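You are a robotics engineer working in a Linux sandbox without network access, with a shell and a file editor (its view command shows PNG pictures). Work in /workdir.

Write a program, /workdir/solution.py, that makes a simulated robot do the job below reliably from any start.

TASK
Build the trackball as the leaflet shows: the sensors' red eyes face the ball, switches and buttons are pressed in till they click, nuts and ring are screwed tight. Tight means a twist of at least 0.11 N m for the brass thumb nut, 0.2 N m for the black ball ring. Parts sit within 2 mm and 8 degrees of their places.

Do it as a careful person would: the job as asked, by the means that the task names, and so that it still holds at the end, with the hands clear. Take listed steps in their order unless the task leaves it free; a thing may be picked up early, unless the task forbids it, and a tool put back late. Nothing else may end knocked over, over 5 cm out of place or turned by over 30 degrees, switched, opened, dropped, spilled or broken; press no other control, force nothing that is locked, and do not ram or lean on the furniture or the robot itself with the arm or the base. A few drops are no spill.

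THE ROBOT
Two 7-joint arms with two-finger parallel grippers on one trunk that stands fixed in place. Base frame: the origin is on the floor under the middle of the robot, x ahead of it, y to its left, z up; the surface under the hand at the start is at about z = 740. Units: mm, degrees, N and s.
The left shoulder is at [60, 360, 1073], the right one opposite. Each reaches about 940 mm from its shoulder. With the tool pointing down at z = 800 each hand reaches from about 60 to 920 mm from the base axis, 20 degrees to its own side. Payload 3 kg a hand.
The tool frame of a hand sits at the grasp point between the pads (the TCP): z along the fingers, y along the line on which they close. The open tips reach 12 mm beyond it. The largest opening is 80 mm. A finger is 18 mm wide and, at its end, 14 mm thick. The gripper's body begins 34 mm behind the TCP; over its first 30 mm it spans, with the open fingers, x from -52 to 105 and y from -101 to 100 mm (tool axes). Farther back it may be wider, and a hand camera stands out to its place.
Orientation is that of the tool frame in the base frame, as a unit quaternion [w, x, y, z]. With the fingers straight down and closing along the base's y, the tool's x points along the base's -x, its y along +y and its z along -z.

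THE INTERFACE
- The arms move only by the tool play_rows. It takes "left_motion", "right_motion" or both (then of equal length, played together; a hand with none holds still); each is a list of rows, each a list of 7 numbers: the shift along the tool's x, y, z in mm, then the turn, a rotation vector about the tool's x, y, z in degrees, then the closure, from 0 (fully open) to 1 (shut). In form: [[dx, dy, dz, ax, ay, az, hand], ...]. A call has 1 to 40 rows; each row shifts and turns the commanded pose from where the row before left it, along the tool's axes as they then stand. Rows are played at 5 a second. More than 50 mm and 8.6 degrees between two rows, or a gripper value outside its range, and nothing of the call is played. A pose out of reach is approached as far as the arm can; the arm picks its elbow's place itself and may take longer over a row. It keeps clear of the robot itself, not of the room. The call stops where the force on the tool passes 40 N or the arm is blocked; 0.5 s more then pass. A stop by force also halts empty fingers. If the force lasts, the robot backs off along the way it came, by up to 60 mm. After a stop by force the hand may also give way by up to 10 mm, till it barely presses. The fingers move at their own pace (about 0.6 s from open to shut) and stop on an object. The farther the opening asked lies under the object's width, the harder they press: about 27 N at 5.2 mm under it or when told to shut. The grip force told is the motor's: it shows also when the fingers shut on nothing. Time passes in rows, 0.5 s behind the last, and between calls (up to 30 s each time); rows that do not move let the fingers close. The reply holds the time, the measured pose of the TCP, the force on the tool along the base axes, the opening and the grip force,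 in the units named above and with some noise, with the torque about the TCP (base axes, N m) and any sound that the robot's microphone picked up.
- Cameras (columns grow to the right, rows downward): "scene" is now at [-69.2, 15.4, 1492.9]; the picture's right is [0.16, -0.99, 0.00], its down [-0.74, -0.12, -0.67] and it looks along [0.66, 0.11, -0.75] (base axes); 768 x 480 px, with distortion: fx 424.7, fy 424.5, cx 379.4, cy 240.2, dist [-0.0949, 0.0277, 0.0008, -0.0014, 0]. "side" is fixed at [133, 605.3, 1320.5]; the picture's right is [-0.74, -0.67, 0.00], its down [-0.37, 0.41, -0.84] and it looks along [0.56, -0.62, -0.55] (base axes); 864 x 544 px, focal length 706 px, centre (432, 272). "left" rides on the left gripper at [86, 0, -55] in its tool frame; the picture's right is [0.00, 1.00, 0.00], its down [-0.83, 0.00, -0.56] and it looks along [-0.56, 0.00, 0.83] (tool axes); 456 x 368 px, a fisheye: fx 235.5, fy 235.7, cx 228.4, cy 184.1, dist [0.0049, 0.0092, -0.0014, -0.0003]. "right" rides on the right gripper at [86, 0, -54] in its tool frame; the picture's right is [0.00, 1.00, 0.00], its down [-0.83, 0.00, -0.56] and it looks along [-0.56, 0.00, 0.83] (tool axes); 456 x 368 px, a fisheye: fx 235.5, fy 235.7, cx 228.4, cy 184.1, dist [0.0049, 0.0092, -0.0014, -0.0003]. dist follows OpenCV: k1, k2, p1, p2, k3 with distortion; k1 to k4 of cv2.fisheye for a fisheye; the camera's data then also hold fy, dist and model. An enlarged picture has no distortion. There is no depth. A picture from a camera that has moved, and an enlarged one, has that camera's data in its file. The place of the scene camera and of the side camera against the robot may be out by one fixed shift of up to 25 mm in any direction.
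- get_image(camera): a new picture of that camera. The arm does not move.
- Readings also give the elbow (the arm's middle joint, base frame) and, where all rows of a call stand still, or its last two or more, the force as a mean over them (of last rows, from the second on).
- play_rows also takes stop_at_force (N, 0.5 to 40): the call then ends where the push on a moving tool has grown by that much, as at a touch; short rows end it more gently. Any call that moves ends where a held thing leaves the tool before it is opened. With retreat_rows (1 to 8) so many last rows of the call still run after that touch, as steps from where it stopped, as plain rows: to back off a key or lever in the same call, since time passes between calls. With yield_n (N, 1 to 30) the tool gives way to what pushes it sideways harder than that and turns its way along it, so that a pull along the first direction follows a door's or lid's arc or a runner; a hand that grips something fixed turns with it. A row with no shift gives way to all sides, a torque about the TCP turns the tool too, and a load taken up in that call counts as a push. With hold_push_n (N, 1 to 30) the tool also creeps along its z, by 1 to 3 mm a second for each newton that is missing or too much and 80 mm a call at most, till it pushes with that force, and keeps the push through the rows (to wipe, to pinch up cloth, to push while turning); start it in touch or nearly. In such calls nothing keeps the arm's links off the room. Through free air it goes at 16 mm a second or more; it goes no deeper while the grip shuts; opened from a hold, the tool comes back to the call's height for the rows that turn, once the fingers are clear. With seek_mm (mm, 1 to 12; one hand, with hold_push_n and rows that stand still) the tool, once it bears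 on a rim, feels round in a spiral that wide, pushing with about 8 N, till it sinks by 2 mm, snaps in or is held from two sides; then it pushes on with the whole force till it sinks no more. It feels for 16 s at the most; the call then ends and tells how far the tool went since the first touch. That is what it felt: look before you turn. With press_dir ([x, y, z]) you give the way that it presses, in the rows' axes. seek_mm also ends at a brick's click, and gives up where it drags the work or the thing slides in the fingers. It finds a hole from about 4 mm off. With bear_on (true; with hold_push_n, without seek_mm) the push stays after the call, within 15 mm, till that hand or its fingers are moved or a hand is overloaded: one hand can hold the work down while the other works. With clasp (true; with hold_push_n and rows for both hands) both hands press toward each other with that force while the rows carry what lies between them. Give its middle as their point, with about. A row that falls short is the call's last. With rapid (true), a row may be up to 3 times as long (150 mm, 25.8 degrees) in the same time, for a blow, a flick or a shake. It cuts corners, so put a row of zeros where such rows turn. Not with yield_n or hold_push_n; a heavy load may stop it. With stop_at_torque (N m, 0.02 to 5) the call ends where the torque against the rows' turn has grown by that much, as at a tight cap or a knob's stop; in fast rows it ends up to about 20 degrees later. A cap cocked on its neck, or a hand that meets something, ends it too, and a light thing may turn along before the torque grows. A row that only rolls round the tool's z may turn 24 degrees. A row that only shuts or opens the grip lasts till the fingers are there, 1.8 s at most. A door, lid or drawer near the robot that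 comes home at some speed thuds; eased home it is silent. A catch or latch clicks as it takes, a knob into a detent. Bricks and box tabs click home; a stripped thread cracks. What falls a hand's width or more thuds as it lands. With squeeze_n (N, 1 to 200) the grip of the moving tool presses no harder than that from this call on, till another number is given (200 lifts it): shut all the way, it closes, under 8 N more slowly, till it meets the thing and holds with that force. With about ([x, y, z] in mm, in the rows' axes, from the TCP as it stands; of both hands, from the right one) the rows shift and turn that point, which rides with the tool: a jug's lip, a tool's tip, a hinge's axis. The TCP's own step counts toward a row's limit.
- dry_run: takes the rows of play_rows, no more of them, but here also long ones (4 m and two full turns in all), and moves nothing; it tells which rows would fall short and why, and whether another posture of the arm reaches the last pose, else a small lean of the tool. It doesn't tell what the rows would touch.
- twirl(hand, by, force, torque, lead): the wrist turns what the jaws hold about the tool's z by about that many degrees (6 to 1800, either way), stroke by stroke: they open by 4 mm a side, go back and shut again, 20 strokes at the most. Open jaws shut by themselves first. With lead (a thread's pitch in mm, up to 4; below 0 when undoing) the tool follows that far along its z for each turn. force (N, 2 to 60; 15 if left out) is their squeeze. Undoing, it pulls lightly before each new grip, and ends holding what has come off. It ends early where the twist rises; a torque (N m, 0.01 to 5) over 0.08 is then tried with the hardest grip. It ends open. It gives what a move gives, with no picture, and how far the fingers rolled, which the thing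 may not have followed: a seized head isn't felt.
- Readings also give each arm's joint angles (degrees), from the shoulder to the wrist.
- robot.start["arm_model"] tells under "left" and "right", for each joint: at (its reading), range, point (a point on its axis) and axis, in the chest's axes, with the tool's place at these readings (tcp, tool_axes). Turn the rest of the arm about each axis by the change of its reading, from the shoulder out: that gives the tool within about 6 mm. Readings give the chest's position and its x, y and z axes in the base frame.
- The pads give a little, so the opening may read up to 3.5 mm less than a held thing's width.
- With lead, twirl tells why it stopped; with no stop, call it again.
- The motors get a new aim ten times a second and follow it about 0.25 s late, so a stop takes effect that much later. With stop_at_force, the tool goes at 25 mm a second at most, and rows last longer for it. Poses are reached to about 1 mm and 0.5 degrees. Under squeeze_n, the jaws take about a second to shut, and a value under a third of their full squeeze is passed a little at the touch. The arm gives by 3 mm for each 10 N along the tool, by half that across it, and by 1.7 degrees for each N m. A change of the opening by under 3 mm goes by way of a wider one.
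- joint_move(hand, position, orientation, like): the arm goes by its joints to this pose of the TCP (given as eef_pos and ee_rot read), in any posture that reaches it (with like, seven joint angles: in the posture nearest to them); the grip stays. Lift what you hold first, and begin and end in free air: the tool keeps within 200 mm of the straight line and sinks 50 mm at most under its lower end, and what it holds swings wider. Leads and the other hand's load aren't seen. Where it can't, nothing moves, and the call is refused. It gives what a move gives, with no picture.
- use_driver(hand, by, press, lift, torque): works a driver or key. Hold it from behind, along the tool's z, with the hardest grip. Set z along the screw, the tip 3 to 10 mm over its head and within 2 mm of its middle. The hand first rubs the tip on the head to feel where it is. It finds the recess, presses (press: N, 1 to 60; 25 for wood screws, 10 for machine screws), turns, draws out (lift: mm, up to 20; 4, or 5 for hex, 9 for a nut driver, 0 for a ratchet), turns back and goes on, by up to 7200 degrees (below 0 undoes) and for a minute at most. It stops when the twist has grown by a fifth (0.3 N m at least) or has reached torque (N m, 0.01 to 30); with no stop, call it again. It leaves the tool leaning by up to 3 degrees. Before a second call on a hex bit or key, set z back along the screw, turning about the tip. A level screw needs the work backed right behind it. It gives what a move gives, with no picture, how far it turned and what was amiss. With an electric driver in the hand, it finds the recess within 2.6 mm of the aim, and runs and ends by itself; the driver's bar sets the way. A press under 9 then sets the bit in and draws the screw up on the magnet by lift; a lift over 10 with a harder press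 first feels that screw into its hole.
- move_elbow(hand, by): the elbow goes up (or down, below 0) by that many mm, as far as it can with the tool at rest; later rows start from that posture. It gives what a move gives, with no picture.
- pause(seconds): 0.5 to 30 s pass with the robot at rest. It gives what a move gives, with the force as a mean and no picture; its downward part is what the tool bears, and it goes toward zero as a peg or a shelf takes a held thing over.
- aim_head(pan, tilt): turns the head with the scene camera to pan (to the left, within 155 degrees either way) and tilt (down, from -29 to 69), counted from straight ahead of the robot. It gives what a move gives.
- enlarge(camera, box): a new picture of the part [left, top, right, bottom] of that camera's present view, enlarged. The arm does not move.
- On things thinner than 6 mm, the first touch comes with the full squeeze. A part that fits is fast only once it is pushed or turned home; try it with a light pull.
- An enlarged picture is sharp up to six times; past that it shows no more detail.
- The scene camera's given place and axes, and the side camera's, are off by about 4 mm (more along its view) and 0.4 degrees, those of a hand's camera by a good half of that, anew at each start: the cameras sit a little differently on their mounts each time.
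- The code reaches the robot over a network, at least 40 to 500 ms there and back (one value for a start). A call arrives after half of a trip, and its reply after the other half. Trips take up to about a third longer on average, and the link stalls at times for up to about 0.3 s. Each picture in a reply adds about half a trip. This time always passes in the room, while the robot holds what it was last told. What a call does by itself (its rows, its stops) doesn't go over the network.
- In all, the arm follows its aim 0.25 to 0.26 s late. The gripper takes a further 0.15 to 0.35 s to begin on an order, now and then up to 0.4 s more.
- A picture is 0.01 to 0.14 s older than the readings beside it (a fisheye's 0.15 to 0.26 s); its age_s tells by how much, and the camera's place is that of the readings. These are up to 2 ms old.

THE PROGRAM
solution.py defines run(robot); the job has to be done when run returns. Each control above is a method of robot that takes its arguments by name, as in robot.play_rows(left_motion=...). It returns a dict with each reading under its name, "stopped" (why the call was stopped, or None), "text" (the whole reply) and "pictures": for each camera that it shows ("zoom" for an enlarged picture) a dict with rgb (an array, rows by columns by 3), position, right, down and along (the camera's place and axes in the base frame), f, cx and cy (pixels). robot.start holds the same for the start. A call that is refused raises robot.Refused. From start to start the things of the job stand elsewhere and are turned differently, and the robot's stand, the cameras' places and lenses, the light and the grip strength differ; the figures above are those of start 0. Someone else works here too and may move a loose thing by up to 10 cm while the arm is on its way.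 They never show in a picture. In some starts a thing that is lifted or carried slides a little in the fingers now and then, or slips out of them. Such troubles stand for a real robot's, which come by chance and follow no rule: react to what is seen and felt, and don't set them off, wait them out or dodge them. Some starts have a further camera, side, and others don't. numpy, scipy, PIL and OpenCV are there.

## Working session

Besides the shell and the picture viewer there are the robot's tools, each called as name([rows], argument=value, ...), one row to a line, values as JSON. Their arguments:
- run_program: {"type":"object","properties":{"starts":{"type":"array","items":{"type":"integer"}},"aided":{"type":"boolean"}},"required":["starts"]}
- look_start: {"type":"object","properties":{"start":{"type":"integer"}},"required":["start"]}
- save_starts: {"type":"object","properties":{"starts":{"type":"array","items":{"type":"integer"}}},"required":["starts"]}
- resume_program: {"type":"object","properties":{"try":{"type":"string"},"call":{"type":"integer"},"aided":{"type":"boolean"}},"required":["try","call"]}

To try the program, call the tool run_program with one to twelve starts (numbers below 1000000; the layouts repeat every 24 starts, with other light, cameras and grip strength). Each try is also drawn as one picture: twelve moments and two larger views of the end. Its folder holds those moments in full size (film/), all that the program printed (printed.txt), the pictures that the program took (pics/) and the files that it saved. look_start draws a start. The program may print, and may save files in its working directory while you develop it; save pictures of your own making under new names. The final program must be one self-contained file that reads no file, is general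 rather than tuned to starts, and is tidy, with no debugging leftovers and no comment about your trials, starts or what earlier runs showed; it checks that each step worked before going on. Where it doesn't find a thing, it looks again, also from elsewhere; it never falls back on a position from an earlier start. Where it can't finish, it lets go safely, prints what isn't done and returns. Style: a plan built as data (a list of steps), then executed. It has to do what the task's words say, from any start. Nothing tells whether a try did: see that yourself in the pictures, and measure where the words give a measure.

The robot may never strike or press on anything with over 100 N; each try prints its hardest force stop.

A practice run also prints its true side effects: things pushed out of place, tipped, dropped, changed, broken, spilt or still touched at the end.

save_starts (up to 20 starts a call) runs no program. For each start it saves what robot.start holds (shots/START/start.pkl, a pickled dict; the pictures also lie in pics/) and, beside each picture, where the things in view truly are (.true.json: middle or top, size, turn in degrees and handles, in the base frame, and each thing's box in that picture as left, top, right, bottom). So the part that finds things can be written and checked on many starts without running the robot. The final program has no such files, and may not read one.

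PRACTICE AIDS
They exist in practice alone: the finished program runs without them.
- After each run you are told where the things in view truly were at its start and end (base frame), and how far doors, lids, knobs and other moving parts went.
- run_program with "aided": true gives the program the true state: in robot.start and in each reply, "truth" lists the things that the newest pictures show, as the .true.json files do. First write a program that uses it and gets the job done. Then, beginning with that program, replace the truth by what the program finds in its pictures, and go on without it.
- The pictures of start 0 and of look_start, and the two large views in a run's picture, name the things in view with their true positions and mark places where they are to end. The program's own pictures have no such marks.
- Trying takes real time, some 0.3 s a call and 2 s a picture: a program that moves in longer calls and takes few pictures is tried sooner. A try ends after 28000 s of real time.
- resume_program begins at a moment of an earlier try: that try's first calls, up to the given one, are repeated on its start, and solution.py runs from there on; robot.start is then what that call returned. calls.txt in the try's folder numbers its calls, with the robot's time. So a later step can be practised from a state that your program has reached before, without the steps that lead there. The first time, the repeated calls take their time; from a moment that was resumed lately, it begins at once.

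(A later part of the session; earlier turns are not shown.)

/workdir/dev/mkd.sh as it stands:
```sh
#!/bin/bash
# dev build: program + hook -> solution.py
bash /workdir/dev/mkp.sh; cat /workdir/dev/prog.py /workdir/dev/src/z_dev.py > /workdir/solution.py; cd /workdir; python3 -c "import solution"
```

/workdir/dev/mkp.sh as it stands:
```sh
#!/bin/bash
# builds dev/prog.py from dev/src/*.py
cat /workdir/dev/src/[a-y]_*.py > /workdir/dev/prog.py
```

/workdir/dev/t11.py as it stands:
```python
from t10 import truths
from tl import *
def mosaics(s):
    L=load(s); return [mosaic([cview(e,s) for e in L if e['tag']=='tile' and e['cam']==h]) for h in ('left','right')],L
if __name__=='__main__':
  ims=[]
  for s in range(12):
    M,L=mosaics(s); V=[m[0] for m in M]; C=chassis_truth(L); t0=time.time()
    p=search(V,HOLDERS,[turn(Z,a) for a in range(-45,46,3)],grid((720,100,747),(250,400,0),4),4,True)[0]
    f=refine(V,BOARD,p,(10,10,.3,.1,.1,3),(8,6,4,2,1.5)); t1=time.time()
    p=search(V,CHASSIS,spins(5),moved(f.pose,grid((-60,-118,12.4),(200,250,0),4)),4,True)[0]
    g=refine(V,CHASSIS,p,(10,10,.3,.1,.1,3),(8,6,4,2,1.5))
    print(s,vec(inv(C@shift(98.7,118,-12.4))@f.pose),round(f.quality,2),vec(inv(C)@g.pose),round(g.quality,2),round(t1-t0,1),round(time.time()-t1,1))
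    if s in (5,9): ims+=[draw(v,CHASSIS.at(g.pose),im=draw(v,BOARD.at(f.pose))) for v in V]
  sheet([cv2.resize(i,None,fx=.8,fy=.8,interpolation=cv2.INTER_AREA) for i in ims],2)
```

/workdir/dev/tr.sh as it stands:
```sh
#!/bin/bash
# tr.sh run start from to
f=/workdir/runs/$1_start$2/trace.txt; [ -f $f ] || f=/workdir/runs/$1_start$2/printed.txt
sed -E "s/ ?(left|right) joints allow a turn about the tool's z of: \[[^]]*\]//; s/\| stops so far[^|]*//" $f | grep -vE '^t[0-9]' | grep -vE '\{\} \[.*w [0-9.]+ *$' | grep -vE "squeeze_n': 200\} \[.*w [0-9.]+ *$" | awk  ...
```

```bash
cd /workdir/dev; cat t8.py; cat t12.py; cat t15.py; ls; ls ..
```

```text
from tl import *
K={k.name:k for k in KINDS}; rng=np.random.default_rng(0)
for name in sys.argv[1:]:
    k=K[name]; ims=[]; t0=time.time(); Q=[]; Dd=[]; A=[]
    for s,V,t,E in closeups(name):
        g=np.array(t['centre'])+rng.uniform(-5,5,3)+((0,0,11) if name=='cover' else 0)
        b=recognise(V[:2],k,g,12); tilt=angle(b.pose[:3,2],Z); d=b.pose[:3,3]-t['centre']; Q.append(b.quality); Dd.append(d)
        dt=abs(tilt-(90 if name in('roller','wheel') else t['tilt'])); dy=(heading(b.pose[:3,0])-t['yaw']-90*(name=='cover')+90)%180-90 if not k.is_round and t['tilt']<5 else 0
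        if name=='sensor' and t['tilt']<5: dy=(heading(b.pose[:3,0])-t['yaw']+180)%360-180
        A.append((dt,dy))
        bad=dt>3 and name!='ball' or b.quality<.7 or abs(d[:2]).max()>1.3 or abs(dy)>2
        if bad: print(name,s,'BAD',d,round(tilt,1),t['tilt'],round(dy,1),round(b.quality,2)); ims+=[label(draw(v,k.shape.at(b.pose)),f'{name}{s} {b.quality:.2f}') for v in V[:2]]
    print(name,len(Q),'q',np.mean(Q).round(2),np.min(Q).round(2),'d',np.median(Dd,0),np.std(Dd,0),'ang',np.sqrt(np.mean(np.square(A),0)),'t',round((time.time()-t0)/len(Q),2))
    if ims: sheet(ims[:8],4,f'/tmp/{name}.png')
from t11 import *
ims=[]
for s in (map(int,sys.argv[1:]) if sys.argv[1:] else range(12)):
    M,L=mosaics(s); T=truths(L); b=Bench(); t0=time.time(); allg={}
    kb=b.keep_best
    def spy(kind,g): g=list(g); allg[kind]=g; kb(kind,g)
    b.keep_best=spy
    ok=b.take_stock(M); out=[]
    for k in KINDS:
        tt=[np.array(t['centre']) for t in T if t['name'].split()[-1]==k.name and t['centre'][0]<900 and (k.name!='ball' or 'yellow' in t['name'])]
        d=lambda th: min(tt,key=lambda c:norm((c-th.place)[:2]))-th.place
        mine=[th for th in b.loose if th.kind is k]
        false=[th.score for th in allg[k] if norm(d(th)[:2])>14]
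        out.append(f"{k.name} "+' '.join(f"{th.score:.2f}/{norm(d(th)[:2]):.0f}/{d(th)[2]:.0f}" for th in mine)+(f" (F{max(false):.2f})" if false else '')+(' MISSING' if len(mine)<k.count else ''))
    print(s,ok,round(time.time()-t0,1),' | '.join(out))
    r=b.relief(); h=np.maximum(r.heights,b.clutter); ims.append(label(cv2.resize(cv2.cvtColor(((h[::-1,::-1]-735)*4).clip(0,255).astype(np.uint8),cv2.COLOR_GRAY2BGR),None,fx=.5,fy=.5,interpolation=cv2.INTER_AREA),str(s)))
sheet(ims[:6],2)
from tl import *
K={k.name:k for k in KINDS}
B=pickle.load(open('benches.pkl','rb'))
import glob
START=pickle.load(open(sorted(glob.glob('/workdir/shots/*/start.pkl'))[0],'rb'))
class R:
    start=START
def setup(s):
    a=Assembler(R); b=a.bench; d=B[s]; b.board,b.chassis,b.clutter=d['board'],d['chassis'],d['clutter']
    b.loose=[Thing(K[n],K[n].squared(p),sc,True) for n,p,m,sc,_ in d['things']]
    for h in a.hands: h.aim=shift(420,420*h.sign,960)@DOWN; h.opening=60
    return a
def put(h,pose,width=None):
    q=Rotation.from_matrix(pose[:3,:3]).as_quat(); h.reply=dict(h.reply); h.reply[h.side+'_ee_rot']=[q[3],*q[:3]]; h.reply[h.side+'_eef_pos']=pose[:3,3]; h.aim=pose
    if width is not None: h.reply[h.side+'_width']=width
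def main(s):
    a=setup(s); b=a.bench; P=a.planner; print('== start',s,b.chassis[:3,3])
    for step in PLAN:
        if step.action!='fit': continue
        seat=(b.chassis@step.seat)[:3,3]
        th=min([t for t in b.loose if t.kind is step.kind],key=lambda t:norm(t.place-seat)); line=f'{step.name:12s} {th.place.round()} tilt {th.kind.tilt(th.pose):.0f}'
        for n in range(5):
            t0=time.time(); G=P.grasps(th,step); dt=time.time()-t0
            if not G or G[0].cost>=1000: line+=f' NO GRASP {len(G)}'; break
            g=G[0]; h=g.hand
            line+=f' | {h.side[0]} c{g.cost:.0f} tilt{tool_tilt(g.pose):.0f} w{h.winding(g.pose):.0f} op{g.opening} {"D" if g.direct else "-"} {dt:.1f}s'
            put(h,g.pose,g.width-1); b.loose.remove(th); h.load=th; h.hold=inv(g.pose)@th.pose; h.opening=0
            if g.direct:
                p=P.seating(h,step,h.hold,h.width)
                if p is None: line+=' NO SEATING'
                else: line+=f' seat w{h.winding(p):.0f} yaw{tool_yaw(p):.0f} room{b.relief().room([p],finger_points(round(g.width+step.slack),round(g.width)),0)[0]:.1f}/{b.relief().room([p],finger_points(round(g.width+step.slack),round(g.width)),2)[0]:.1f}'; put(h,shift(z=50)@p,g.width+6); h.load=None; break
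            t0=time.time(); pl=P.places(h); dt=time.time()-t0
            if not pl: line+=' NO PLACE'; b.loose.append(th); break
            put(h,pl[0]); th.pose=th.kind.squared(pl[0]@h.hold); b.loose.append(th); h.load=None
            line+=f' -> {th.place.round()} tool{tool_tilt(pl[0]):.0f} part{th.kind.tilt(th.pose):.0f} {dt:.1f}s'
            # settle
            up=min([*th.kind.rests],key=lambda u:angle(th.pose[:3,:3]@u,Z)); th.pose=about(th.place,swing(th.pose[:3,:3]@up,Z))@th.pose; th.pose[2,3]+=b.relief(th).under(th.place)-moved(th.pose,th.kind.shape.points)[:,2].min()
        if th in b.loose: b.loose.remove(th)
        b.seated[step]=step.seat; print(line)
        for o in a.hands:
            if o is not h: put(o,shift(420,420*o.sign,960)@DOWN)
if __name__=='__main__':
    for s in map(int,sys.argv[1:]): main(s)
Ms.pkl
an4.py
an4b.py
base0.json
base1.json
benches.pkl
cal.pkl
collect016.py
dump.py
e1.py
e10.py
e11.py
e12.py
e13.py
e2.py
e3.py
e4.py
e5.py
e6.py
e7.py
e8.py
e9.py
fing.py
fit0.py
fitbase.py
fitbase2.py
fitparts.py
grip.py
meas.py
meas2.py
mk.sh
mkd.sh
mkp.sh
mont.py
mounts.pkl
o0.txt
o1.txt
o2.txt
o5.txt
perview.pkl
pm.py
pm2.py
prog.py
rl.py
rp.py
sheet.py
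src
t1.py
t10.py
t11.py
t12.py
t13.py
t14.py
t15.py
t16.py
t17.py
t18.py
t19.py
t2.py
t20.py
t3.py
t4.py
t5.py
t6.py
t7.py
t8.py
t8x.py
t9.py
tl.py
tr.sh
vt.py
x1.py
xlib.py
dev
pics
runs
shots
solution.py
start0
```

```bash
cd /workdir/dev; bash mkd.sh; (timeout 500 python3 t8.py roller wheel 2>&1 | tail -12) & (timeout 500 python3 t15.py 0 1 2>&1 | cut -c1-200 | tail -40); wait
```

```text
roller 24 q 0.91 0.87 d [ 0.39  0.11 -0.29] [0.18 0.16 0.27] ang [0.08 0.  ] t 1.22
wheel 12 q 0.86 0.85 d [ 0.19  0.14 -0.05] [0.18 0.19 0.28] ang [0.15 0.  ] t 0.97
== start 0 [633.71  18.6  759.37]
roller 1     [664. 138. 759.] tilt 0 | l c18 tilt0 w-25 op26 D 1.2s seat w-16 yaw-90 room5.0/5.0
roller 2     [617. 138. 759.] tilt 0 | l c14 tilt0 w-23 op26 D 1.0s seat w-76 yaw-150 room5.0/-1.5
roller 3     [570. 139. 759.] tilt 0 | l c15 tilt0 w-21 op26 D 0.9s seat w46 yaw-30 room5.0/-1.5
sensor 1     [ 745. -107.  757.] tilt 0 | r c7 tilt0 w-115 op34 D 2.7s seat w-19 yaw60 room5.3/2.6
sensor 2     [ 644. -209.  758.] tilt 1 | r c4 tilt1 w26 op34 D 2.5s seat w46 yaw120 room5.3/2.6
scroll wheel [732. 138. 763.] tilt 0 | l c5 tilt0 w63 op25 D 1.4s seat w77 yaw0 room2.8/2.8
switch 1     [495. 189. 749.] tilt 1 | l c14 tilt1 w77 op26 D 4.6s seat w-15 yaw-90 room3.0/3.0
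switch 2     [704. 339. 749.] tilt 1 | l c19 tilt1 w-4 op26 D 4.1s seat w-10 yaw-90 room3.0/3.0
cover        [ 603. -110.  773.] tilt 0 | l c3 tilt0 w-96 op46 D 1.5s seat w77 yaw0 room3.4/2.6
thumb nut 1  [566. 180. 756.] tilt 0 | l c3 tilt0 w131 op34 D 2.3s seat w139 yaw60 room13.1/12.3
thumb nut 2  [741. -11. 757.] tilt 0 | l c3 tilt0 w83 op34 D 1.5s seat w145 yaw75 room13.1/13.1
thumb nut 3  [ 593. -210.  756.] tilt 0 | r c6 tilt0 w26 op34 D 1.8s seat w137 yaw-150 room13.1/10.9
ball         [792. 194. 769.] tilt 0 | l c5 tilt0 w43 op60 D 1.6s seat w45 yaw-30 room1.9/1.9
ball ring    [ 760. -166.  753.] tilt 1 | r c5 tilt1 w-23 op74 D 1.4s seat w118 yaw-165 room3.3/3.3
button 1     [397. 170. 749.] tilt 0 | l c3 tilt0 w32 op44 D 1.7s seat w0 yaw-75 room2.8/2.7
button 2     [498. 286. 749.] tilt 0 | l c4 tilt0 w55 op44 D 1.8s seat w35 yaw-45 room2.8/2.7
== start 1 [632.97  18.79 759.38]
roller 1     [664. 138. 759.] tilt 0 | l c17 tilt0 w-25 op26 D 0.4s seat w-16 yaw-90 room5.0/5.0
roller 2     [616. 138. 759.] tilt 0 | l c14 tilt0 w-23 op26 D 0.5s seat w-76 yaw-150 room5.0/5.0
roller 3     [569. 138. 759.] tilt 0 | l c15 tilt0 w-21 op26 D 0.4s seat w46 yaw-30 room5.0/5.0
sensor 1     [779.  61. 758.] tilt 1 | l c19 tilt1 w97 op24 D 1.5s seat w42 yaw-30 room-0.6/-1.7
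sensor 2     [493.  69. 750.] tilt 0 | l c10 tilt0 w-110 op28 D 2.0s seat w16 yaw-60 room5.3/2.6
scroll wheel [732. 138. 763.] tilt 0 | l c3 tilt0 w63 op25 D 1.8s seat w77 yaw0 room2.8/2.8
switch 1     [664. 262. 755.] tilt 0 | l c29 tilt0 w-13 op26 D 4.2s seat w-15 yaw-90 room3.0/3.0
switch 2     [697. 320. 748.] tilt 0 | l c31 tilt0 w-21 op26 D 3.0s seat w-10 yaw-90 room3.0/3.0
cover        [ 517. -115.  772.] tilt 4 | l c4 tilt4 w72 op46 D 0.9s seat w72 yaw0 room3.0/2.5
thumb nut 1  [730. 178. 756.] tilt 0 | l c3 tilt0 w17 op34 D 2.1s seat w139 yaw60 room13.1/11.4
thumb nut 2  [775. 173. 756.] tilt 0 | l c4 tilt0 w70 op34 D 2.8s seat w145 yaw75 room13.1/13.1
thumb nut 3  [ 610. -216.  756.] tilt 0 | r c6 tilt0 w27 op34 D 3.3s seat w137 yaw-150 room13.1/13.1
ball         [776. 258. 769.] tilt 0 | l c4 tilt0 w38 op60 D 3.5s seat w45 yaw-30 room1.9/1.9
ball ring    [ 680. -190.  752.] tilt 1 | r c6 tilt1 w-137 op74 D 2.8s seat w118 yaw-165 room3.3/3.3
button 1     [508.  22. 753.] tilt 51 | r c118 tilt21 w91 op44 - 2.2s -> [432.  44. 749.] tool30 part0 0.7s | r c0 tilt0 w118 op44 D 3.4s seat w143 yaw-135 room2.8/2.7
button 2     [495. 362. 749.] tilt 0 | l c7 tilt0 w47 op44 D 4.0s seat w35 yaw-45 room2.8/2.7
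```

run_program(starts=[0,1,2,3,4,5,6,7], aided=true)

```text
start 0: the program ran to its end; ended at 1088 s after 546 calls; force stops 0; side effects: none; picture: runs/020_start0/film.png
truly, at the start (base frame, mm): steel roller middle [568.0, 138.0, 759.0], turned -90.0 degrees; steel roller middle [616.0, 138.0, 759.0], turned -90.0 degrees; steel roller middle [664.0, 138.0, 759.0], turned -90.0 degrees; blue sensor middle [745.0, -107.0, 757.0], turned -140.0 degrees; blue sensor middle [644.0, -209.0, 757.0], turned 175.0 degrees; grey scroll wheel middle [732.0, 138.0, 763.0], turned -90.0 degrees; trackball cover middle [603.0, -110.0, 762.0], turned 89.0 degrees; yellow ball middle [792.0, 195.0, 769.0], turned -137.0 degrees; teal click switch middle [495.0, 189.0, 749.0], turned -169.0 degrees; teal click switch middle [704.0, 339.0, 749.0], turned 129.0 degrees; brass thumb nut middle [566.0, 180.0, 756.0], turned 80.0 degrees; brass thumb nut middle [593.0, -210.0, 756.0], turned -56.0 degrees; brass thumb nut middle [741.0, -11.0, 756.0], turned 1.0 degrees; black ball ring middle [760.0, -166.0, 752.0], turned -90.0 degrees; red button middle [397.0, 170.0, 749.0], turned -17.0 degrees; red button middle [498.0, 286.0, 749.0], turned -108.0 degrees
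truly, at the end (base frame, mm): steel roller middle [647.0, 1.0, 769.0], turned -30.0 degrees; steel roller middle [647.0, 37.0, 769.0], turned -150.0 degrees; steel roller middle [679.0, 19.0, 769.0], turned -90.0 degrees; blue sensor middle [676.0, 51.0, 769.0], turned -30.0 degrees; blue sensor middle [676.0, -13.0, 769.0], turned -150.0 degrees; grey scroll wheel middle [598.0, 19.0, 776.0], turned -90.0 degrees; trackball cover middle [631.0, 19.0, 774.0], turned -90.0 degrees; yellow ball middle [658.0, 19.0, 786.0], turned -150.0 degrees; teal click switch middle [598.0, 49.0, 768.0], turned -90.0 degrees; teal click switch middle [598.0, -11.0, 768.0], turned 89.0 degrees; brass thumb nut middle [565.0, 19.0, 794.0], turned 63.0 degrees; brass thumb nut middle [698.0, -19.0, 794.0], turned -131.0 degrees; brass thumb nut middle [698.0, 57.0, 794.0], turned 96.0 degrees; black ball ring middle [657.0, 19.0, 790.0], turned -113.0 degrees; red button middle [597.0, 48.0, 786.0], turned -3.0 degrees; red button middle [598.0, -12.0, 786.0], turned -105.0 degrees
t1088 The trackball is built.

start 1: the program ran to its end; ended at 1361 s after 658 calls; force stops 0; side effects: none; picture: runs/020_start1/film.png
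truly, at the start (base frame, mm): steel roller middle [568.0, 138.0, 759.0], turned -90.0 degrees; steel roller middle [616.0, 138.0, 759.0], turned -90.0 degrees; steel roller middle [664.0, 138.0, 759.0], turned -90.0 degrees; blue sensor middle [493.0, 69.0, 750.0], turned 81.0 degrees; blue sensor middle [779.0, 61.0, 757.0], turned 30.0 degrees; grey scroll wheel middle [732.0, 138.0, 763.0], turned -90.0 degrees; trackball cover middle [518.0, -115.0, 761.0], turned -105.0 degrees; yellow ball middle [776.0, 258.0, 769.0], turned 177.0 degrees; teal click switch middle [697.0, 320.0, 749.0], turned 110.0 degrees; teal click switch middle [664.0, 262.0, 755.0], turned -68.0 degrees; brass thumb nut middle [775.0, 173.0, 756.0], turned -154.0 degrees; brass thumb nut middle [730.0, 178.0, 756.0], turned -88.0 degrees; brass thumb nut middle [610.0, -216.0, 756.0], turned 129.0 degrees; black ball ring middle [680.0, -190.0, 752.0], turned -87.0 degrees; red button middle [495.0, 362.0, 749.0], turned -139.0 degrees; red button middle [508.0, 22.0, 754.0], turned 42.0 degrees
truly, at the end (base frame, mm): steel roller middle [652.0, 3.0, 769.0], turned -28.0 degrees; steel roller middle [650.0, 40.0, 769.0], turned -148.0 degrees; steel roller middle [682.0, 22.0, 769.0], turned -88.0 degrees; blue sensor middle [679.0, 54.0, 769.0], turned -28.0 degrees; blue sensor middle [681.0, -10.0, 769.0], turned -148.0 degrees; grey scroll wheel middle [602.0, 20.0, 776.0], turned -88.0 degrees; trackball cover middle [636.0, 21.0, 774.0], turned -88.0 degrees; yellow ball middle [661.0, 22.0, 786.0], turned 148.0 degrees; teal click switch middle [602.0, -10.0, 768.0], turned 91.0 degrees; teal click switch middle [600.0, 50.0, 768.0], turned -89.0 degrees; brass thumb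 nut middle [700.0, 61.0, 794.0], turned -70.0 degrees; brass thumb nut middle [568.0, 19.0, 794.0], turned 77.0 degrees; brass thumb nut middle [702.0, -15.0, 794.0], turned -131.0 degrees; black ball ring middle [662.0, 21.0, 790.0], turned -82.0 degrees; red button middle [603.0, -10.0, 786.0], turned -161.0 degrees; red button middle [601.0, 50.0, 786.0], turned -11.0 degrees
t506 thumb nut 1: the left hand was stopped: stopped in row 12 (left hand): the held thing left the tool; the commanded pose is now the measured one
t1280 button 2: the button is no longer where it was
t1361 The trackball is built.

start 2: the program ran to its end; ended at 1183 s after 665 calls; force stops 0; side effects: none; picture: runs/020_start2/film.png
truly, at the start (base frame, mm): steel roller middle [568.0, 138.0, 759.0], turned -90.0 degrees; steel roller middle [616.0, 138.0, 759.0], turned -90.0 degrees; steel roller middle [664.0, 138.0, 759.0], turned -90.0 degrees; blue sensor middle [634.0, -71.0, 757.0], turned -127.0 degrees; blue sensor middle [617.0, -170.0, 757.0], turned -15.0 degrees; grey scroll wheel middle [732.0, 138.0, 763.0], turned -90.0 degrees; trackball cover middle [524.0, -144.0, 762.0], turned -180.0 degrees; yellow ball middle [702.0, 278.0, 769.0], turned 68.0 degrees; teal click switch middle [762.0, 184.0, 755.0], turned -64.0 degrees; teal click switch middle [662.0, 188.0, 755.0], turned 93.0 degrees; brass thumb nut middle [785.0, -165.0, 756.0], turned 31.0 degrees; brass thumb nut middle [743.0, -223.0, 756.0], turned 102.0 degrees; brass thumb nut middle [490.0, -9.0, 749.0], turned 79.0 degrees; black ball ring middle [717.0, -109.0, 752.0], turned -48.0 degrees; red button middle [576.0, 328.0, 749.0], turned 27.0 degrees; red button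 middle [758.0, 18.0, 756.0], turned -42.0 degrees
truly, at the end (base frame, mm): steel roller middle [650.0, 3.0, 769.0], turned -29.0 degrees; steel roller middle [650.0, 39.0, 769.0], turned -149.0 degrees; steel roller middle [681.0, 21.0, 769.0], turned -89.0 degrees; blue sensor middle [678.0, 53.0, 769.0], turned -29.0 degrees; blue sensor middle [680.0, -11.0, 769.0], turned -149.0 degrees; grey scroll wheel middle [601.0, 20.0, 776.0], turned -90.0 degrees; trackball cover middle [635.0, 20.0, 774.0], turned -89.0 degrees; yellow ball middle [660.0, 21.0, 786.0], turned 24.0 degrees; teal click switch middle [601.0, -10.0, 768.0], turned -89.0 degrees; teal click switch middle [600.0, 50.0, 768.0], turned 91.0 degrees; brass thumb nut middle [700.0, 59.0, 794.0], turned -142.0 degrees; brass thumb nut middle [701.0, -17.0, 794.0], turned -142.0 degrees; brass thumb nut middle [567.0, 19.0, 794.0], turned 179.0 degrees; black ball ring middle [661.0, 21.0, 790.0], turned -3.0 degrees; red button middle [601.0, -11.0, 786.0], turned -108.0 degrees; red button middle [600.0, 49.0, 786.0], turned -5.0 degrees
t260 switch 1: the switch is no longer where it was
t886 ball: the ball has shifted in the fingers
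t1183 The trackball is built.

start 3: the program ran to its end; ended at 1258 s after 666 calls; force stops 1, the hardest at 40 N; side effects: none; picture: runs/020_start3/film.png
truly, at the start (base frame, mm): steel roller middle [568.0, 38.0, 759.0], turned -90.0 degrees; steel roller middle [616.0, 38.0, 759.0], turned -90.0 degrees; steel roller middle [664.0, 38.0, 759.0], turned -90.0 degrees; blue sensor middle [500.0, 23.0, 749.0], turned 2.0 degrees; blue sensor middle [695.0, 62.0, 757.0], turned 70.0 degrees; grey scroll wheel middle [732.0, 38.0, 763.0], turned -90.0 degrees; trackball cover middle [618.0, -230.0, 762.0], turned -90.0 degrees; yellow ball middle [497.0, 140.0, 762.0], turned -114.0 degrees; teal click switch middle [477.0, 29.0, 749.0], turned -73.0 degrees; teal click switch middle [731.0, 90.0, 755.0], turned 47.0 degrees; brass thumb nut middle [799.0, -53.0, 756.0], turned 38.0 degrees; brass thumb nut middle [608.0, -328.0, 756.0], turned 140.0 degrees; brass thumb nut middle [799.0, -119.0, 756.0], turned -92.0 degrees; black ball ring middle [768.0, -293.0, 752.0], turned -124.0 degrees; red button middle [538.0, 217.0, 749.0], turned 138.0 degrees; red button middle [635.0, 254.0, 749.0], turned -53.0 degrees
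truly, at the end (base frame, mm): steel roller middle [652.0, -97.0, 769.0], turned -34.0 degrees; steel roller middle [654.0, -61.0, 769.0], turned -154.0 degrees; steel roller middle [684.0, -82.0, 769.0], turned -94.0 degrees; blue sensor middle [679.0, -113.0, 769.0], turned -154.0 degrees; blue sensor middle [684.0, -49.0, 769.0], turned -34.0 degrees; grey scroll wheel middle [603.0, -75.0, 776.0], turned -95.0 degrees; trackball cover middle [637.0, -78.0, 774.0], turned -94.0 degrees; yellow ball middle [663.0, -80.0, 786.0], turned -131.0 degrees; teal click switch middle [606.0, -46.0, 768.0], turned -95.0 degrees; teal click switch middle [601.0, -105.0, 768.0], turned -94.0 degrees; brass thumb nut middle [571.0, -73.0, 794.0], turned 78.0 degrees; brass thumb nut middle [700.0, -121.0, 794.0], turned -63.0 degrees; brass thumb nut middle [706.0, -45.0, 794.0], turned 96.0 degrees; black ball ring middle [663.0, -80.0, 790.0], turned -148.0 degrees; red button middle [605.0, -46.0, 786.0], turned 115.0 degrees; red button middle [601.0, -106.0, 786.0], turned -140.0 degrees
t1087 ball ring: the chassis is not where it was
t1258 The trackball is built.

start 4: the program ran to its end; ended at 1002 s after 571 calls; force stops 0; side effects: none; picture: runs/020_start4/film.png
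truly, at the start (base frame, mm): steel roller middle [568.0, 138.0, 759.0], turned -90.0 degrees; steel roller middle [616.0, 138.0, 759.0], turned -90.0 degrees; steel roller middle [664.0, 138.0, 759.0], turned -90.0 degrees; blue sensor middle [497.0, 142.0, 750.0], turned 6.0 degrees; blue sensor middle [724.0, -96.0, 757.0], turned -88.0 degrees; grey scroll wheel middle [732.0, 138.0, 763.0], turned -90.0 degrees; trackball cover middle [529.0, -141.0, 762.0], turned -28.0 degrees; yellow ball middle [491.0, 270.0, 762.0], turned -131.0 degrees; teal click switch middle [674.0, 180.0, 755.0], turned -143.0 degrees; teal click switch middle [701.0, 356.0, 749.0], turned 149.0 degrees; brass thumb nut middle [694.0, -201.0, 756.0], turned -12.0 degrees; brass thumb nut middle [783.0, 25.0, 756.0], turned 162.0 degrees; brass thumb nut middle [644.0, -87.0, 756.0], turned 38.0 degrees; black ball ring middle [774.0, -201.0, 752.0], turned -79.0 degrees; red button middle [511.0, 71.0, 752.0], turned 109.0 degrees; red button middle [783.0, 231.0, 756.0], turned -138.0 degrees
truly, at the end (base frame, mm): steel roller middle [649.0, 2.0, 769.0], turned -29.0 degrees; steel roller middle [648.0, 38.0, 769.0], turned -149.0 degrees; steel roller middle [680.0, 21.0, 769.0], turned -89.0 degrees; blue sensor middle [678.0, -11.0, 769.0], turned -149.0 degrees; blue sensor middle [677.0, 52.0, 769.0], turned -29.0 degrees; grey scroll wheel middle [599.0, 19.0, 776.0], turned -89.0 degrees; trackball cover middle [633.0, 20.0, 774.0], turned -88.0 degrees; yellow ball middle [659.0, 20.0, 786.0], turned -144.0 degrees; teal click switch middle [598.0, 49.0, 768.0], turned -89.0 degrees; teal click switch middle [600.0, -11.0, 768.0], turned 91.0 degrees; brass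 thumb nut middle [700.0, -17.0, 794.0], turned -87.0 degrees; brass thumb nut middle [698.0, 59.0, 794.0], turned 26.0 degrees; brass thumb nut middle [566.0, 18.0, 794.0], turned 49.0 degrees; black ball ring middle [659.0, 20.0, 790.0], turned -102.0 degrees; red button middle [598.0, 49.0, 786.0], turned -173.0 degrees; red button middle [600.0, -11.0, 786.0], turned 170.0 degrees
t1002 The trackball is built.

start 5: the program ran to its end; ended at 1832 s after 1057 calls; force stops 0; side effects: none; picture: runs/020_start5/film.png
truly, at the start (base frame, mm): steel roller middle [568.0, 38.0, 759.0], turned -90.0 degrees; steel roller middle [616.0, 38.0, 759.0], turned -90.0 degrees; steel roller middle [664.0, 38.0, 759.0], turned -90.0 degrees; blue sensor middle [806.0, -150.0, 757.0], turned -68.0 degrees; blue sensor middle [804.0, -47.0, 757.0], turned 153.0 degrees; grey scroll wheel middle [732.0, 38.0, 763.0], turned -90.0 degrees; trackball cover middle [528.0, -266.0, 762.0], turned 113.0 degrees; yellow ball middle [506.0, 210.0, 762.0], turned 85.0 degrees; teal click switch middle [450.0, 93.0, 749.0], turned -65.0 degrees; teal click switch middle [659.0, 233.0, 749.0], turned -139.0 degrees; brass thumb nut middle [740.0, -120.0, 756.0], turned 2.0 degrees; brass thumb nut middle [735.0, -152.0, 756.0], turned -84.0 degrees; brass thumb nut middle [766.0, -20.0, 756.0], turned -177.0 degrees; black ball ring middle [747.0, -253.0, 752.0], turned -90.0 degrees; red button middle [660.0, 125.0, 758.0], turned -90.0 degrees; red button middle [653.0, 181.0, 758.0], turned 49.0 degrees
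truly, at the end (base frame, mm): steel roller middle [647.0, -98.0, 769.0], turned 149.0 degrees; steel roller middle [648.0, -63.0, 769.0], turned -151.0 degrees; steel roller middle [679.0, -81.0, 769.0], turned -91.0 degrees; blue sensor middle [675.0, -113.0, 769.0], turned -152.0 degrees; blue sensor middle [677.0, -49.0, 769.0], turned -30.0 degrees; grey scroll wheel middle [598.0, -80.0, 776.0], turned -91.0 degrees; trackball cover middle [632.0, -80.0, 774.0], turned -91.0 degrees; yellow ball middle [506.0, 210.0, 762.0], turned 85.0 degrees; teal click switch middle [598.0, -50.0, 768.0], turned -90.0 degrees; teal click switch middle [597.0, -110.0, 768.0], turned 89.0 degrees; brass thumb nut middle [565.0, -79.0, 794.0], turned -180.0 degrees; brass thumb nut middle [698.0, -43.0, 794.0], turned 152.0 degrees; brass thumb nut middle [532.0, 120.0, 756.0], turned -128.0 degrees; black ball ring middle [747.0, -253.0, 752.0], turned -90.0 degrees; red button middle [660.0, 125.0, 758.0], turned -90.0 degrees; red button middle [653.0, 181.0, 756.0], turned 50.0 degrees
t828 thumb nut 3: no loose nut is to be seen
t1036 thumb nut 3: the nut can't be brought into a grip that fits
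t1235 thumb nut 3: the nut can't be brought into a grip that fits
t1428 thumb nut 3: the nut can't be brought into a grip that fits
t1629 thumb nut 3: the nut can't be brought into a grip that fits
t1825 thumb nut 3: the nut can't be brought into a grip that fits
t1832 Not done: thumb nut 3, ball, ball ring, button 1, button 2, look over the trackball

start 6: the program ran to its end; ended at 1997 s after 1157 calls; force stops 0; side effects: none; picture: runs/020_start6/film.png
truly, at the start (base frame, mm): steel roller middle [568.0, 38.0, 759.0], turned -90.0 degrees; steel roller middle [616.0, 38.0, 759.0], turned -90.0 degrees; steel roller middle [664.0, 38.0, 759.0], turned -90.0 degrees; blue sensor middle [749.0, 173.0, 757.0], turned -22.0 degrees; blue sensor middle [525.0, 25.0, 757.0], turned -113.0 degrees; grey scroll wheel middle [732.0, 38.0, 763.0], turned -90.0 degrees; trackball cover middle [591.0, -212.0, 762.0], turned 87.0 degrees; yellow ball middle [550.0, 115.0, 769.0], turned -62.0 degrees; teal click switch middle [548.0, 176.0, 755.0], turned -107.0 degrees; teal click switch middle [748.0, -8.0, 755.0], turned -165.0 degrees; brass thumb nut middle [799.0, 85.0, 756.0], turned 21.0 degrees; brass thumb nut middle [805.0, -95.0, 756.0], turned 93.0 degrees; brass thumb nut middle [497.0, -91.0, 749.0], turned 141.0 degrees; black ball ring middle [765.0, -295.0, 752.0], turned 164.0 degrees; red button middle [788.0, 131.0, 756.0], turned 14.0 degrees; red button middle [700.0, 219.0, 749.0], turned -90.0 degrees
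truly, at the end (base frame, mm): steel roller middle [646.0, -95.0, 769.0], turned -28.0 degrees; steel roller middle [645.0, -60.0, 769.0], turned -148.0 degrees; steel roller middle [676.0, -76.0, 769.0], turned -88.0 degrees; blue sensor middle [675.0, -108.0, 769.0], turned -148.0 degrees; blue sensor middle [673.0, -45.0, 769.0], turned -28.0 degrees; grey scroll wheel middle [596.0, -79.0, 776.0], turned -87.0 degrees; trackball cover middle [630.0, -78.0, 774.0], turned -88.0 degrees; yellow ball middle [550.0, 115.0, 769.0], turned -62.0 degrees; teal click switch middle [597.0, -109.0, 768.0], turned 92.0 degrees; teal click switch middle [595.0, -49.0, 768.0], turned -88.0 degrees; brass thumb nut middle [456.0, 94.0, 749.0], turned 113.0 degrees; brass thumb nut middle [694.0, -38.0, 794.0], turned -141.0 degrees; brass thumb nut middle [563.0, -80.0, 794.0], turned -5.0 degrees; black ball ring middle [765.0, -295.0, 752.0], turned 164.0 degrees; red button middle [788.0, 131.0, 756.0], turned 14.0 degrees; red button middle [700.0, 219.0, 749.0], turned -90.0 degrees
t995 thumb nut 3: the nut can't be brought into a grip that fits
t1195 thumb nut 3: the nut can't be brought into a grip that fits
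t1394 thumb nut 3: the nut can't be brought into a grip that fits
t1592 thumb nut 3: the nut can't be brought into a grip that fits
t1791 thumb nut 3: the nut can't be brought into a grip that fits
t1991 thumb nut 3: the nut can't be brought into a grip that fits
t1997 Not done: thumb nut 3, ball, ball ring, button 1, button 2, look over the trackball

start 7: the program ran to its end; ended at 2107 s after 1281 calls; force stops 0; side effects: none; picture: runs/020_start7/film.png
truly, at the start (base frame, mm): steel roller middle [568.0, 238.0, 759.0], turned -90.0 degrees; steel roller middle [616.0, 238.0, 759.0], turned -90.0 degrees; steel roller middle [664.0, 238.0, 759.0], turned -90.0 degrees; blue sensor middle [744.0, -135.0, 757.0], turned 177.0 degrees; blue sensor middle [650.0, 198.0, 757.0], turned 81.0 degrees; grey scroll wheel middle [732.0, 238.0, 763.0], turned -90.0 degrees; trackball cover middle [568.0, -7.0, 762.0], turned 87.0 degrees; yellow ball middle [501.0, 423.0, 762.0], turned -48.0 degrees; teal click switch middle [751.0, 163.0, 755.0], turned -45.0 degrees; teal click switch middle [500.0, 156.0, 749.0], turned 142.0 degrees; brass thumb nut middle [728.0, 42.0, 756.0], turned 131.0 degrees; brass thumb nut middle [738.0, 80.0, 756.0], turned -126.0 degrees; brass thumb nut middle [656.0, -121.0, 756.0], turned -124.0 degrees; black ball ring middle [760.0, -66.0, 752.0], turned -90.0 degrees; red button middle [505.0, 297.0, 749.0], turned 59.0 degrees; red button middle [501.0, 219.0, 754.0], turned 88.0 degrees
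truly, at the end (base frame, mm): steel roller middle [651.0, 102.0, 769.0], turned 152.0 degrees; steel roller middle [650.0, 138.0, 769.0], turned -148.0 degrees; steel roller middle [682.0, 121.0, 769.0], turned -88.0 degrees; blue sensor middle [681.0, 89.0, 769.0], turned -148.0 degrees; blue sensor middle [679.0, 153.0, 769.0], turned -28.0 degrees; grey scroll wheel middle [601.0, 119.0, 776.0], turned -88.0 degrees; trackball cover middle [635.0, 120.0, 774.0], turned -88.0 degrees; yellow ball middle [661.0, 120.0, 786.0], turned -76.0 degrees; teal click switch middle [602.0, 89.0, 768.0], turned -88.0 degrees; teal click switch middle [600.0, 149.0, 768.0], turned 92.0 degrees; brass thumb nut middle [700.0, 160.0, 794.0], turned -92.0 degrees; brass thumb nut middle [568.0, 118.0, 794.0], turned -19.0 degrees; brass thumb nut middle [702.0, 84.0, 794.0], turned 112.0 degrees; black ball ring middle [661.0, 121.0, 790.0], turned 178.0 degrees; red button middle [505.0, 297.0, 749.0], turned 59.0 degrees; red button middle [457.0, 170.0, 754.0], turned 75.0 degrees
t992 button 1: there is no room to grip the button
t1224 button 1: the button can't be brought into a grip that fits
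t1440 button 1: the button can't be brought into a grip that fits
t1660 button 1: the button can't be brought into a grip that fits
t1882 button 1: the button can't be brought into a grip that fits
t2100 button 1: the button can't be brought into a grip that fits
t2107 Not done: button 1, button 2, look over the trackball
```

```bash
cd /workdir/dev; ls ../runs | tail -9; grep -n "thumb nut 3" ../runs/020_start5/trace.txt | head -3; n=$(grep -m1 "== fit thumb nut 3" ../runs/020_start5/trace.txt | sed -E 's/^\[([0-9]+).*/\1/'); ./tr.sh 020 5 $n $((n+125)) 230
```

```text
019_start4
020_start0
020_start1
020_start2
020_start3
020_start4
020_start5
020_start6
020_start7
257:[414 t828] == fit thumb nut 3
258:[414 t828] !! thumb nut 3: no loose nut is to be seen
259:[414 t828] == recover thumb nut 3
[414 t828]   chassis q0.62 246 [633.16 -80.15 759.46   0.01   0.01  -0.9 ]
[414 t828]   sits thumb nut 2 True q0.89 49 [-0.87 -0.03 -0.1  -0.06 -0.12 -0.  ]
[414 t828] == fit thumb nut 3
[414 t828] !! thumb nut 3: no loose nut is to be seen
[414 t828] == recover thumb nut 3
[424 t841] stock True [629.51 -79.17 759.4    0.    -0.    -1.14] [('ball', 505, 211, 1.0), ('ring', 746, -251, 0.91), ('button', 654, 183, 0.93), ('button', 663, 127, 0.76), ('nut', 791, 56, 0.78)]
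[424 t841] == fit thumb nut 3
[430 t863]   recognise nut 2 q0.96 [788.03  58.49 755.92] tilt 0
[431 t863]   grasp left c106 [787.73  58.56 762.4 ] tilt6 wind55 w18 op34 direct False
[435 t874]      l {'stop_at_force': 6} [786.1, 57.9, 762.9] F [0.1, 0.8, 0.6] Tz 0.0 w 33.6 
[438 t877]   load True q0.91 [-1.21  0.01  6.17] w 16.2 tilt 1.0
[441 t885]      l {'stop_at_force': 4} [530.6, 118.4, 762.2] F [-0.4, -0.1, -0.6] Tz 0.0 w 16.5 stopped in row 9 (left hand): the force 
[443 t888]   put down [531.47 119.88 756.15]
[447 t896]   recognise nut 2 q0.97 [531.7  120.46 755.91] tilt 0
[448 t896]     dry right hand would fall short: row 7, 8, 9 (row 7: the arm would meet the other arm; short by 17.0 mm and 1.0 degrees; no clear posture reaches the last
[449 t896]     dry right hand would fall short: row 7, 8, 9 (row 7: the arm would meet the other arm; short by 17.0 mm and 1.0 degrees; no clear posture reaches the last
[450 t896]   grasp left c101 [531.69 120.41 767.41] tilt0 wind-1 w18 op34 direct False
[451 t903]   swivel left 93 tilt 0 bend 24
[454 t906]      l {'stop_at_force': 6} [532.4, 120.4, 767.9] F [0.8, -0.1, 0.3] Tz -0.01 w 34.5 
[457 t909]   load True q0.95 [ 0.11 -0.01 11.16] w 16.5 tilt 0.5
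[459 t912]   swivel left 95 tilt 1 bend 21
[460 t915]      l {'stop_at_force': 4} [531.1, 119.8, 767.4] F [-0.6, 0.5, -0.6] Tz 0.01 w 16.5 stopped in row 9 (left hand): the force 
[462 t918]   put down [531.1  119.82 756.24]
[466 t926]   recognise nut 2 q0.95 [531.18 119.57 755.87] tilt 0
[467 t926]     dry right hand would fall short: row 7, 8, 9 (row 7: the arm would meet the other arm; short by 28.0 mm and 3.0 degrees; no clear posture reaches the last
[468 t926]     dry right hand would fall short: row 7, 8, 9 (row 7: the arm would meet the other arm; short by 28.0 mm and 3.0 degrees; no clear posture reaches the last
[469 t926]   grasp left c101 [531.12 119.5  767.37] tilt0 wind107 w18 op34 direct False
[473 t935]      l {'stop_at_force': 6} [531.4, 120.1, 768.2] F [-0.8, 0.5, -0.7] Tz -0.01 w 34.4 
[476 t938]   load True q0.95 [ 0.79 -0.04 12.09] w 16.6 tilt 0.4
[479 t944]      l {'stop_at_force': 4} [531.8, 120.8, 768.3] F [0.4, 0.7, -0.3] Tz 0.04 w 16.6 stopped in row 8 (left hand): the force 
[481 t947]   put down [531.41 120.37 756.2 ]
[485 t955]   recognise nut 2 q0.96 [531.64 120.02 756.27] tilt 0
[486 t955]     dry right hand would fall short: row 7, 8, 9 (row 7: the arm would meet the other arm; short by 17.0 mm and 2.0 degrees; no clear posture reaches the last
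[487 t955]     dry right hand would fall short: row 7, 8, 9 (row 7: the arm would meet the other arm; short by 17.0 mm and 2.0 degrees; no clear posture reaches the last
[488 t955]   grasp left c101 [531.63 119.98 767.77] tilt0 wind-6 w18 op34 direct False
[492 t965]      l {'stop_at_force': 6} [532.2, 120.6, 767.1] F [1.1, -0.7, 0.2] Tz 0.02 w 33.5 
[495 t968]   load True q0.94 [ 0.07 -0.01 10.41] w 16.8 tilt 0.3
[497 t971]   swivel left 90 tilt 0 bend 22
[498 t974]      l {'stop_at_force': 4} [530.6, 120.4, 766.9] F [-0.5, 0.6, 0.9] Tz -0.02 w 16.8 stopped in row 8 (left hand): the force 
[500 t976]   put down [530.56 120.38 756.49]
[504 t984]   recognise nut 2 q0.95 [530.56 120.13 755.89] tilt 0
[505 t984]     dry right hand would fall short: row 7, 8, 9 (row 7: the arm would meet the other arm; short by 19.0 mm and 2.0 degrees; no clear posture reaches the last
[506 t984]     dry right hand would fall short: row 7, 8, 9 (row 7: the arm would meet the other arm; short by 19.0 mm and 2.0 degrees; no clear posture reaches the last
[507 t984]   grasp left c101 [530.57 120.07 767.39] tilt0 wind108 w18 op34 direct False
[511 t994]      l {'stop_at_force': 6} [530.7, 120.3, 767.1] F [-1.1, -0.3, 0.6] Tz 0.0 w 33.7 
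[514 t997]   load True q0.94 [ 0.31 -0.05 11.14] w 16.8 tilt 0.6
[517 t1003]      l {'stop_at_force': 4} [531.9, 119.9, 767.2] F [0.6, -0.2, 0.8] Tz 0.0 w 16.8 stopped in row 9 (left hand): the force 
[519 t1006]   put down [531.8  119.83 756.06]
[523 t1014]   recognise nut 2 q0.96 [531.87 120.21 755.66] tilt 0
[524 t1014]     dry right hand would fall short: row 7, 8, 9 (row 7: the arm would meet the other arm; short by 16.0 mm and 1.0 degrees; no clear posture reaches the last
[525 t1014]     dry right hand would fall short: row 7, 8, 9 (row 7: the arm would meet the other arm; short by 16.0 mm and 1.0 degrees; no clear posture reaches the last
[526 t1014]   grasp left c101 [531.85 120.15 767.16] tilt0 wind-15 w18 op34 direct False
[530 t1024]      l {'stop_at_force': 6} [532.4, 119.5, 766.2] F [-0.1, -0.5, -0.5] Tz -0.01 w 33.5 
[533 t1027]   load True q0.90 [ 0.32 -0.02  9.94] w 16.6 tilt 0.7
[535 t1030]   swivel left 94 tilt 0 bend 22
[536 t1032]      l {'stop_at_force': 4} [531.4, 119.4, 765.8] F [-0.7, -0.5, 2.5] Tz 0.04 w 16.4 
[539 t1036]   put down [531.39 119.68 755.86]
[539 t1036] !! thumb nut 3: the nut can't be brought into a grip that fits
[539 t1036] == recover thumb nut 3
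```

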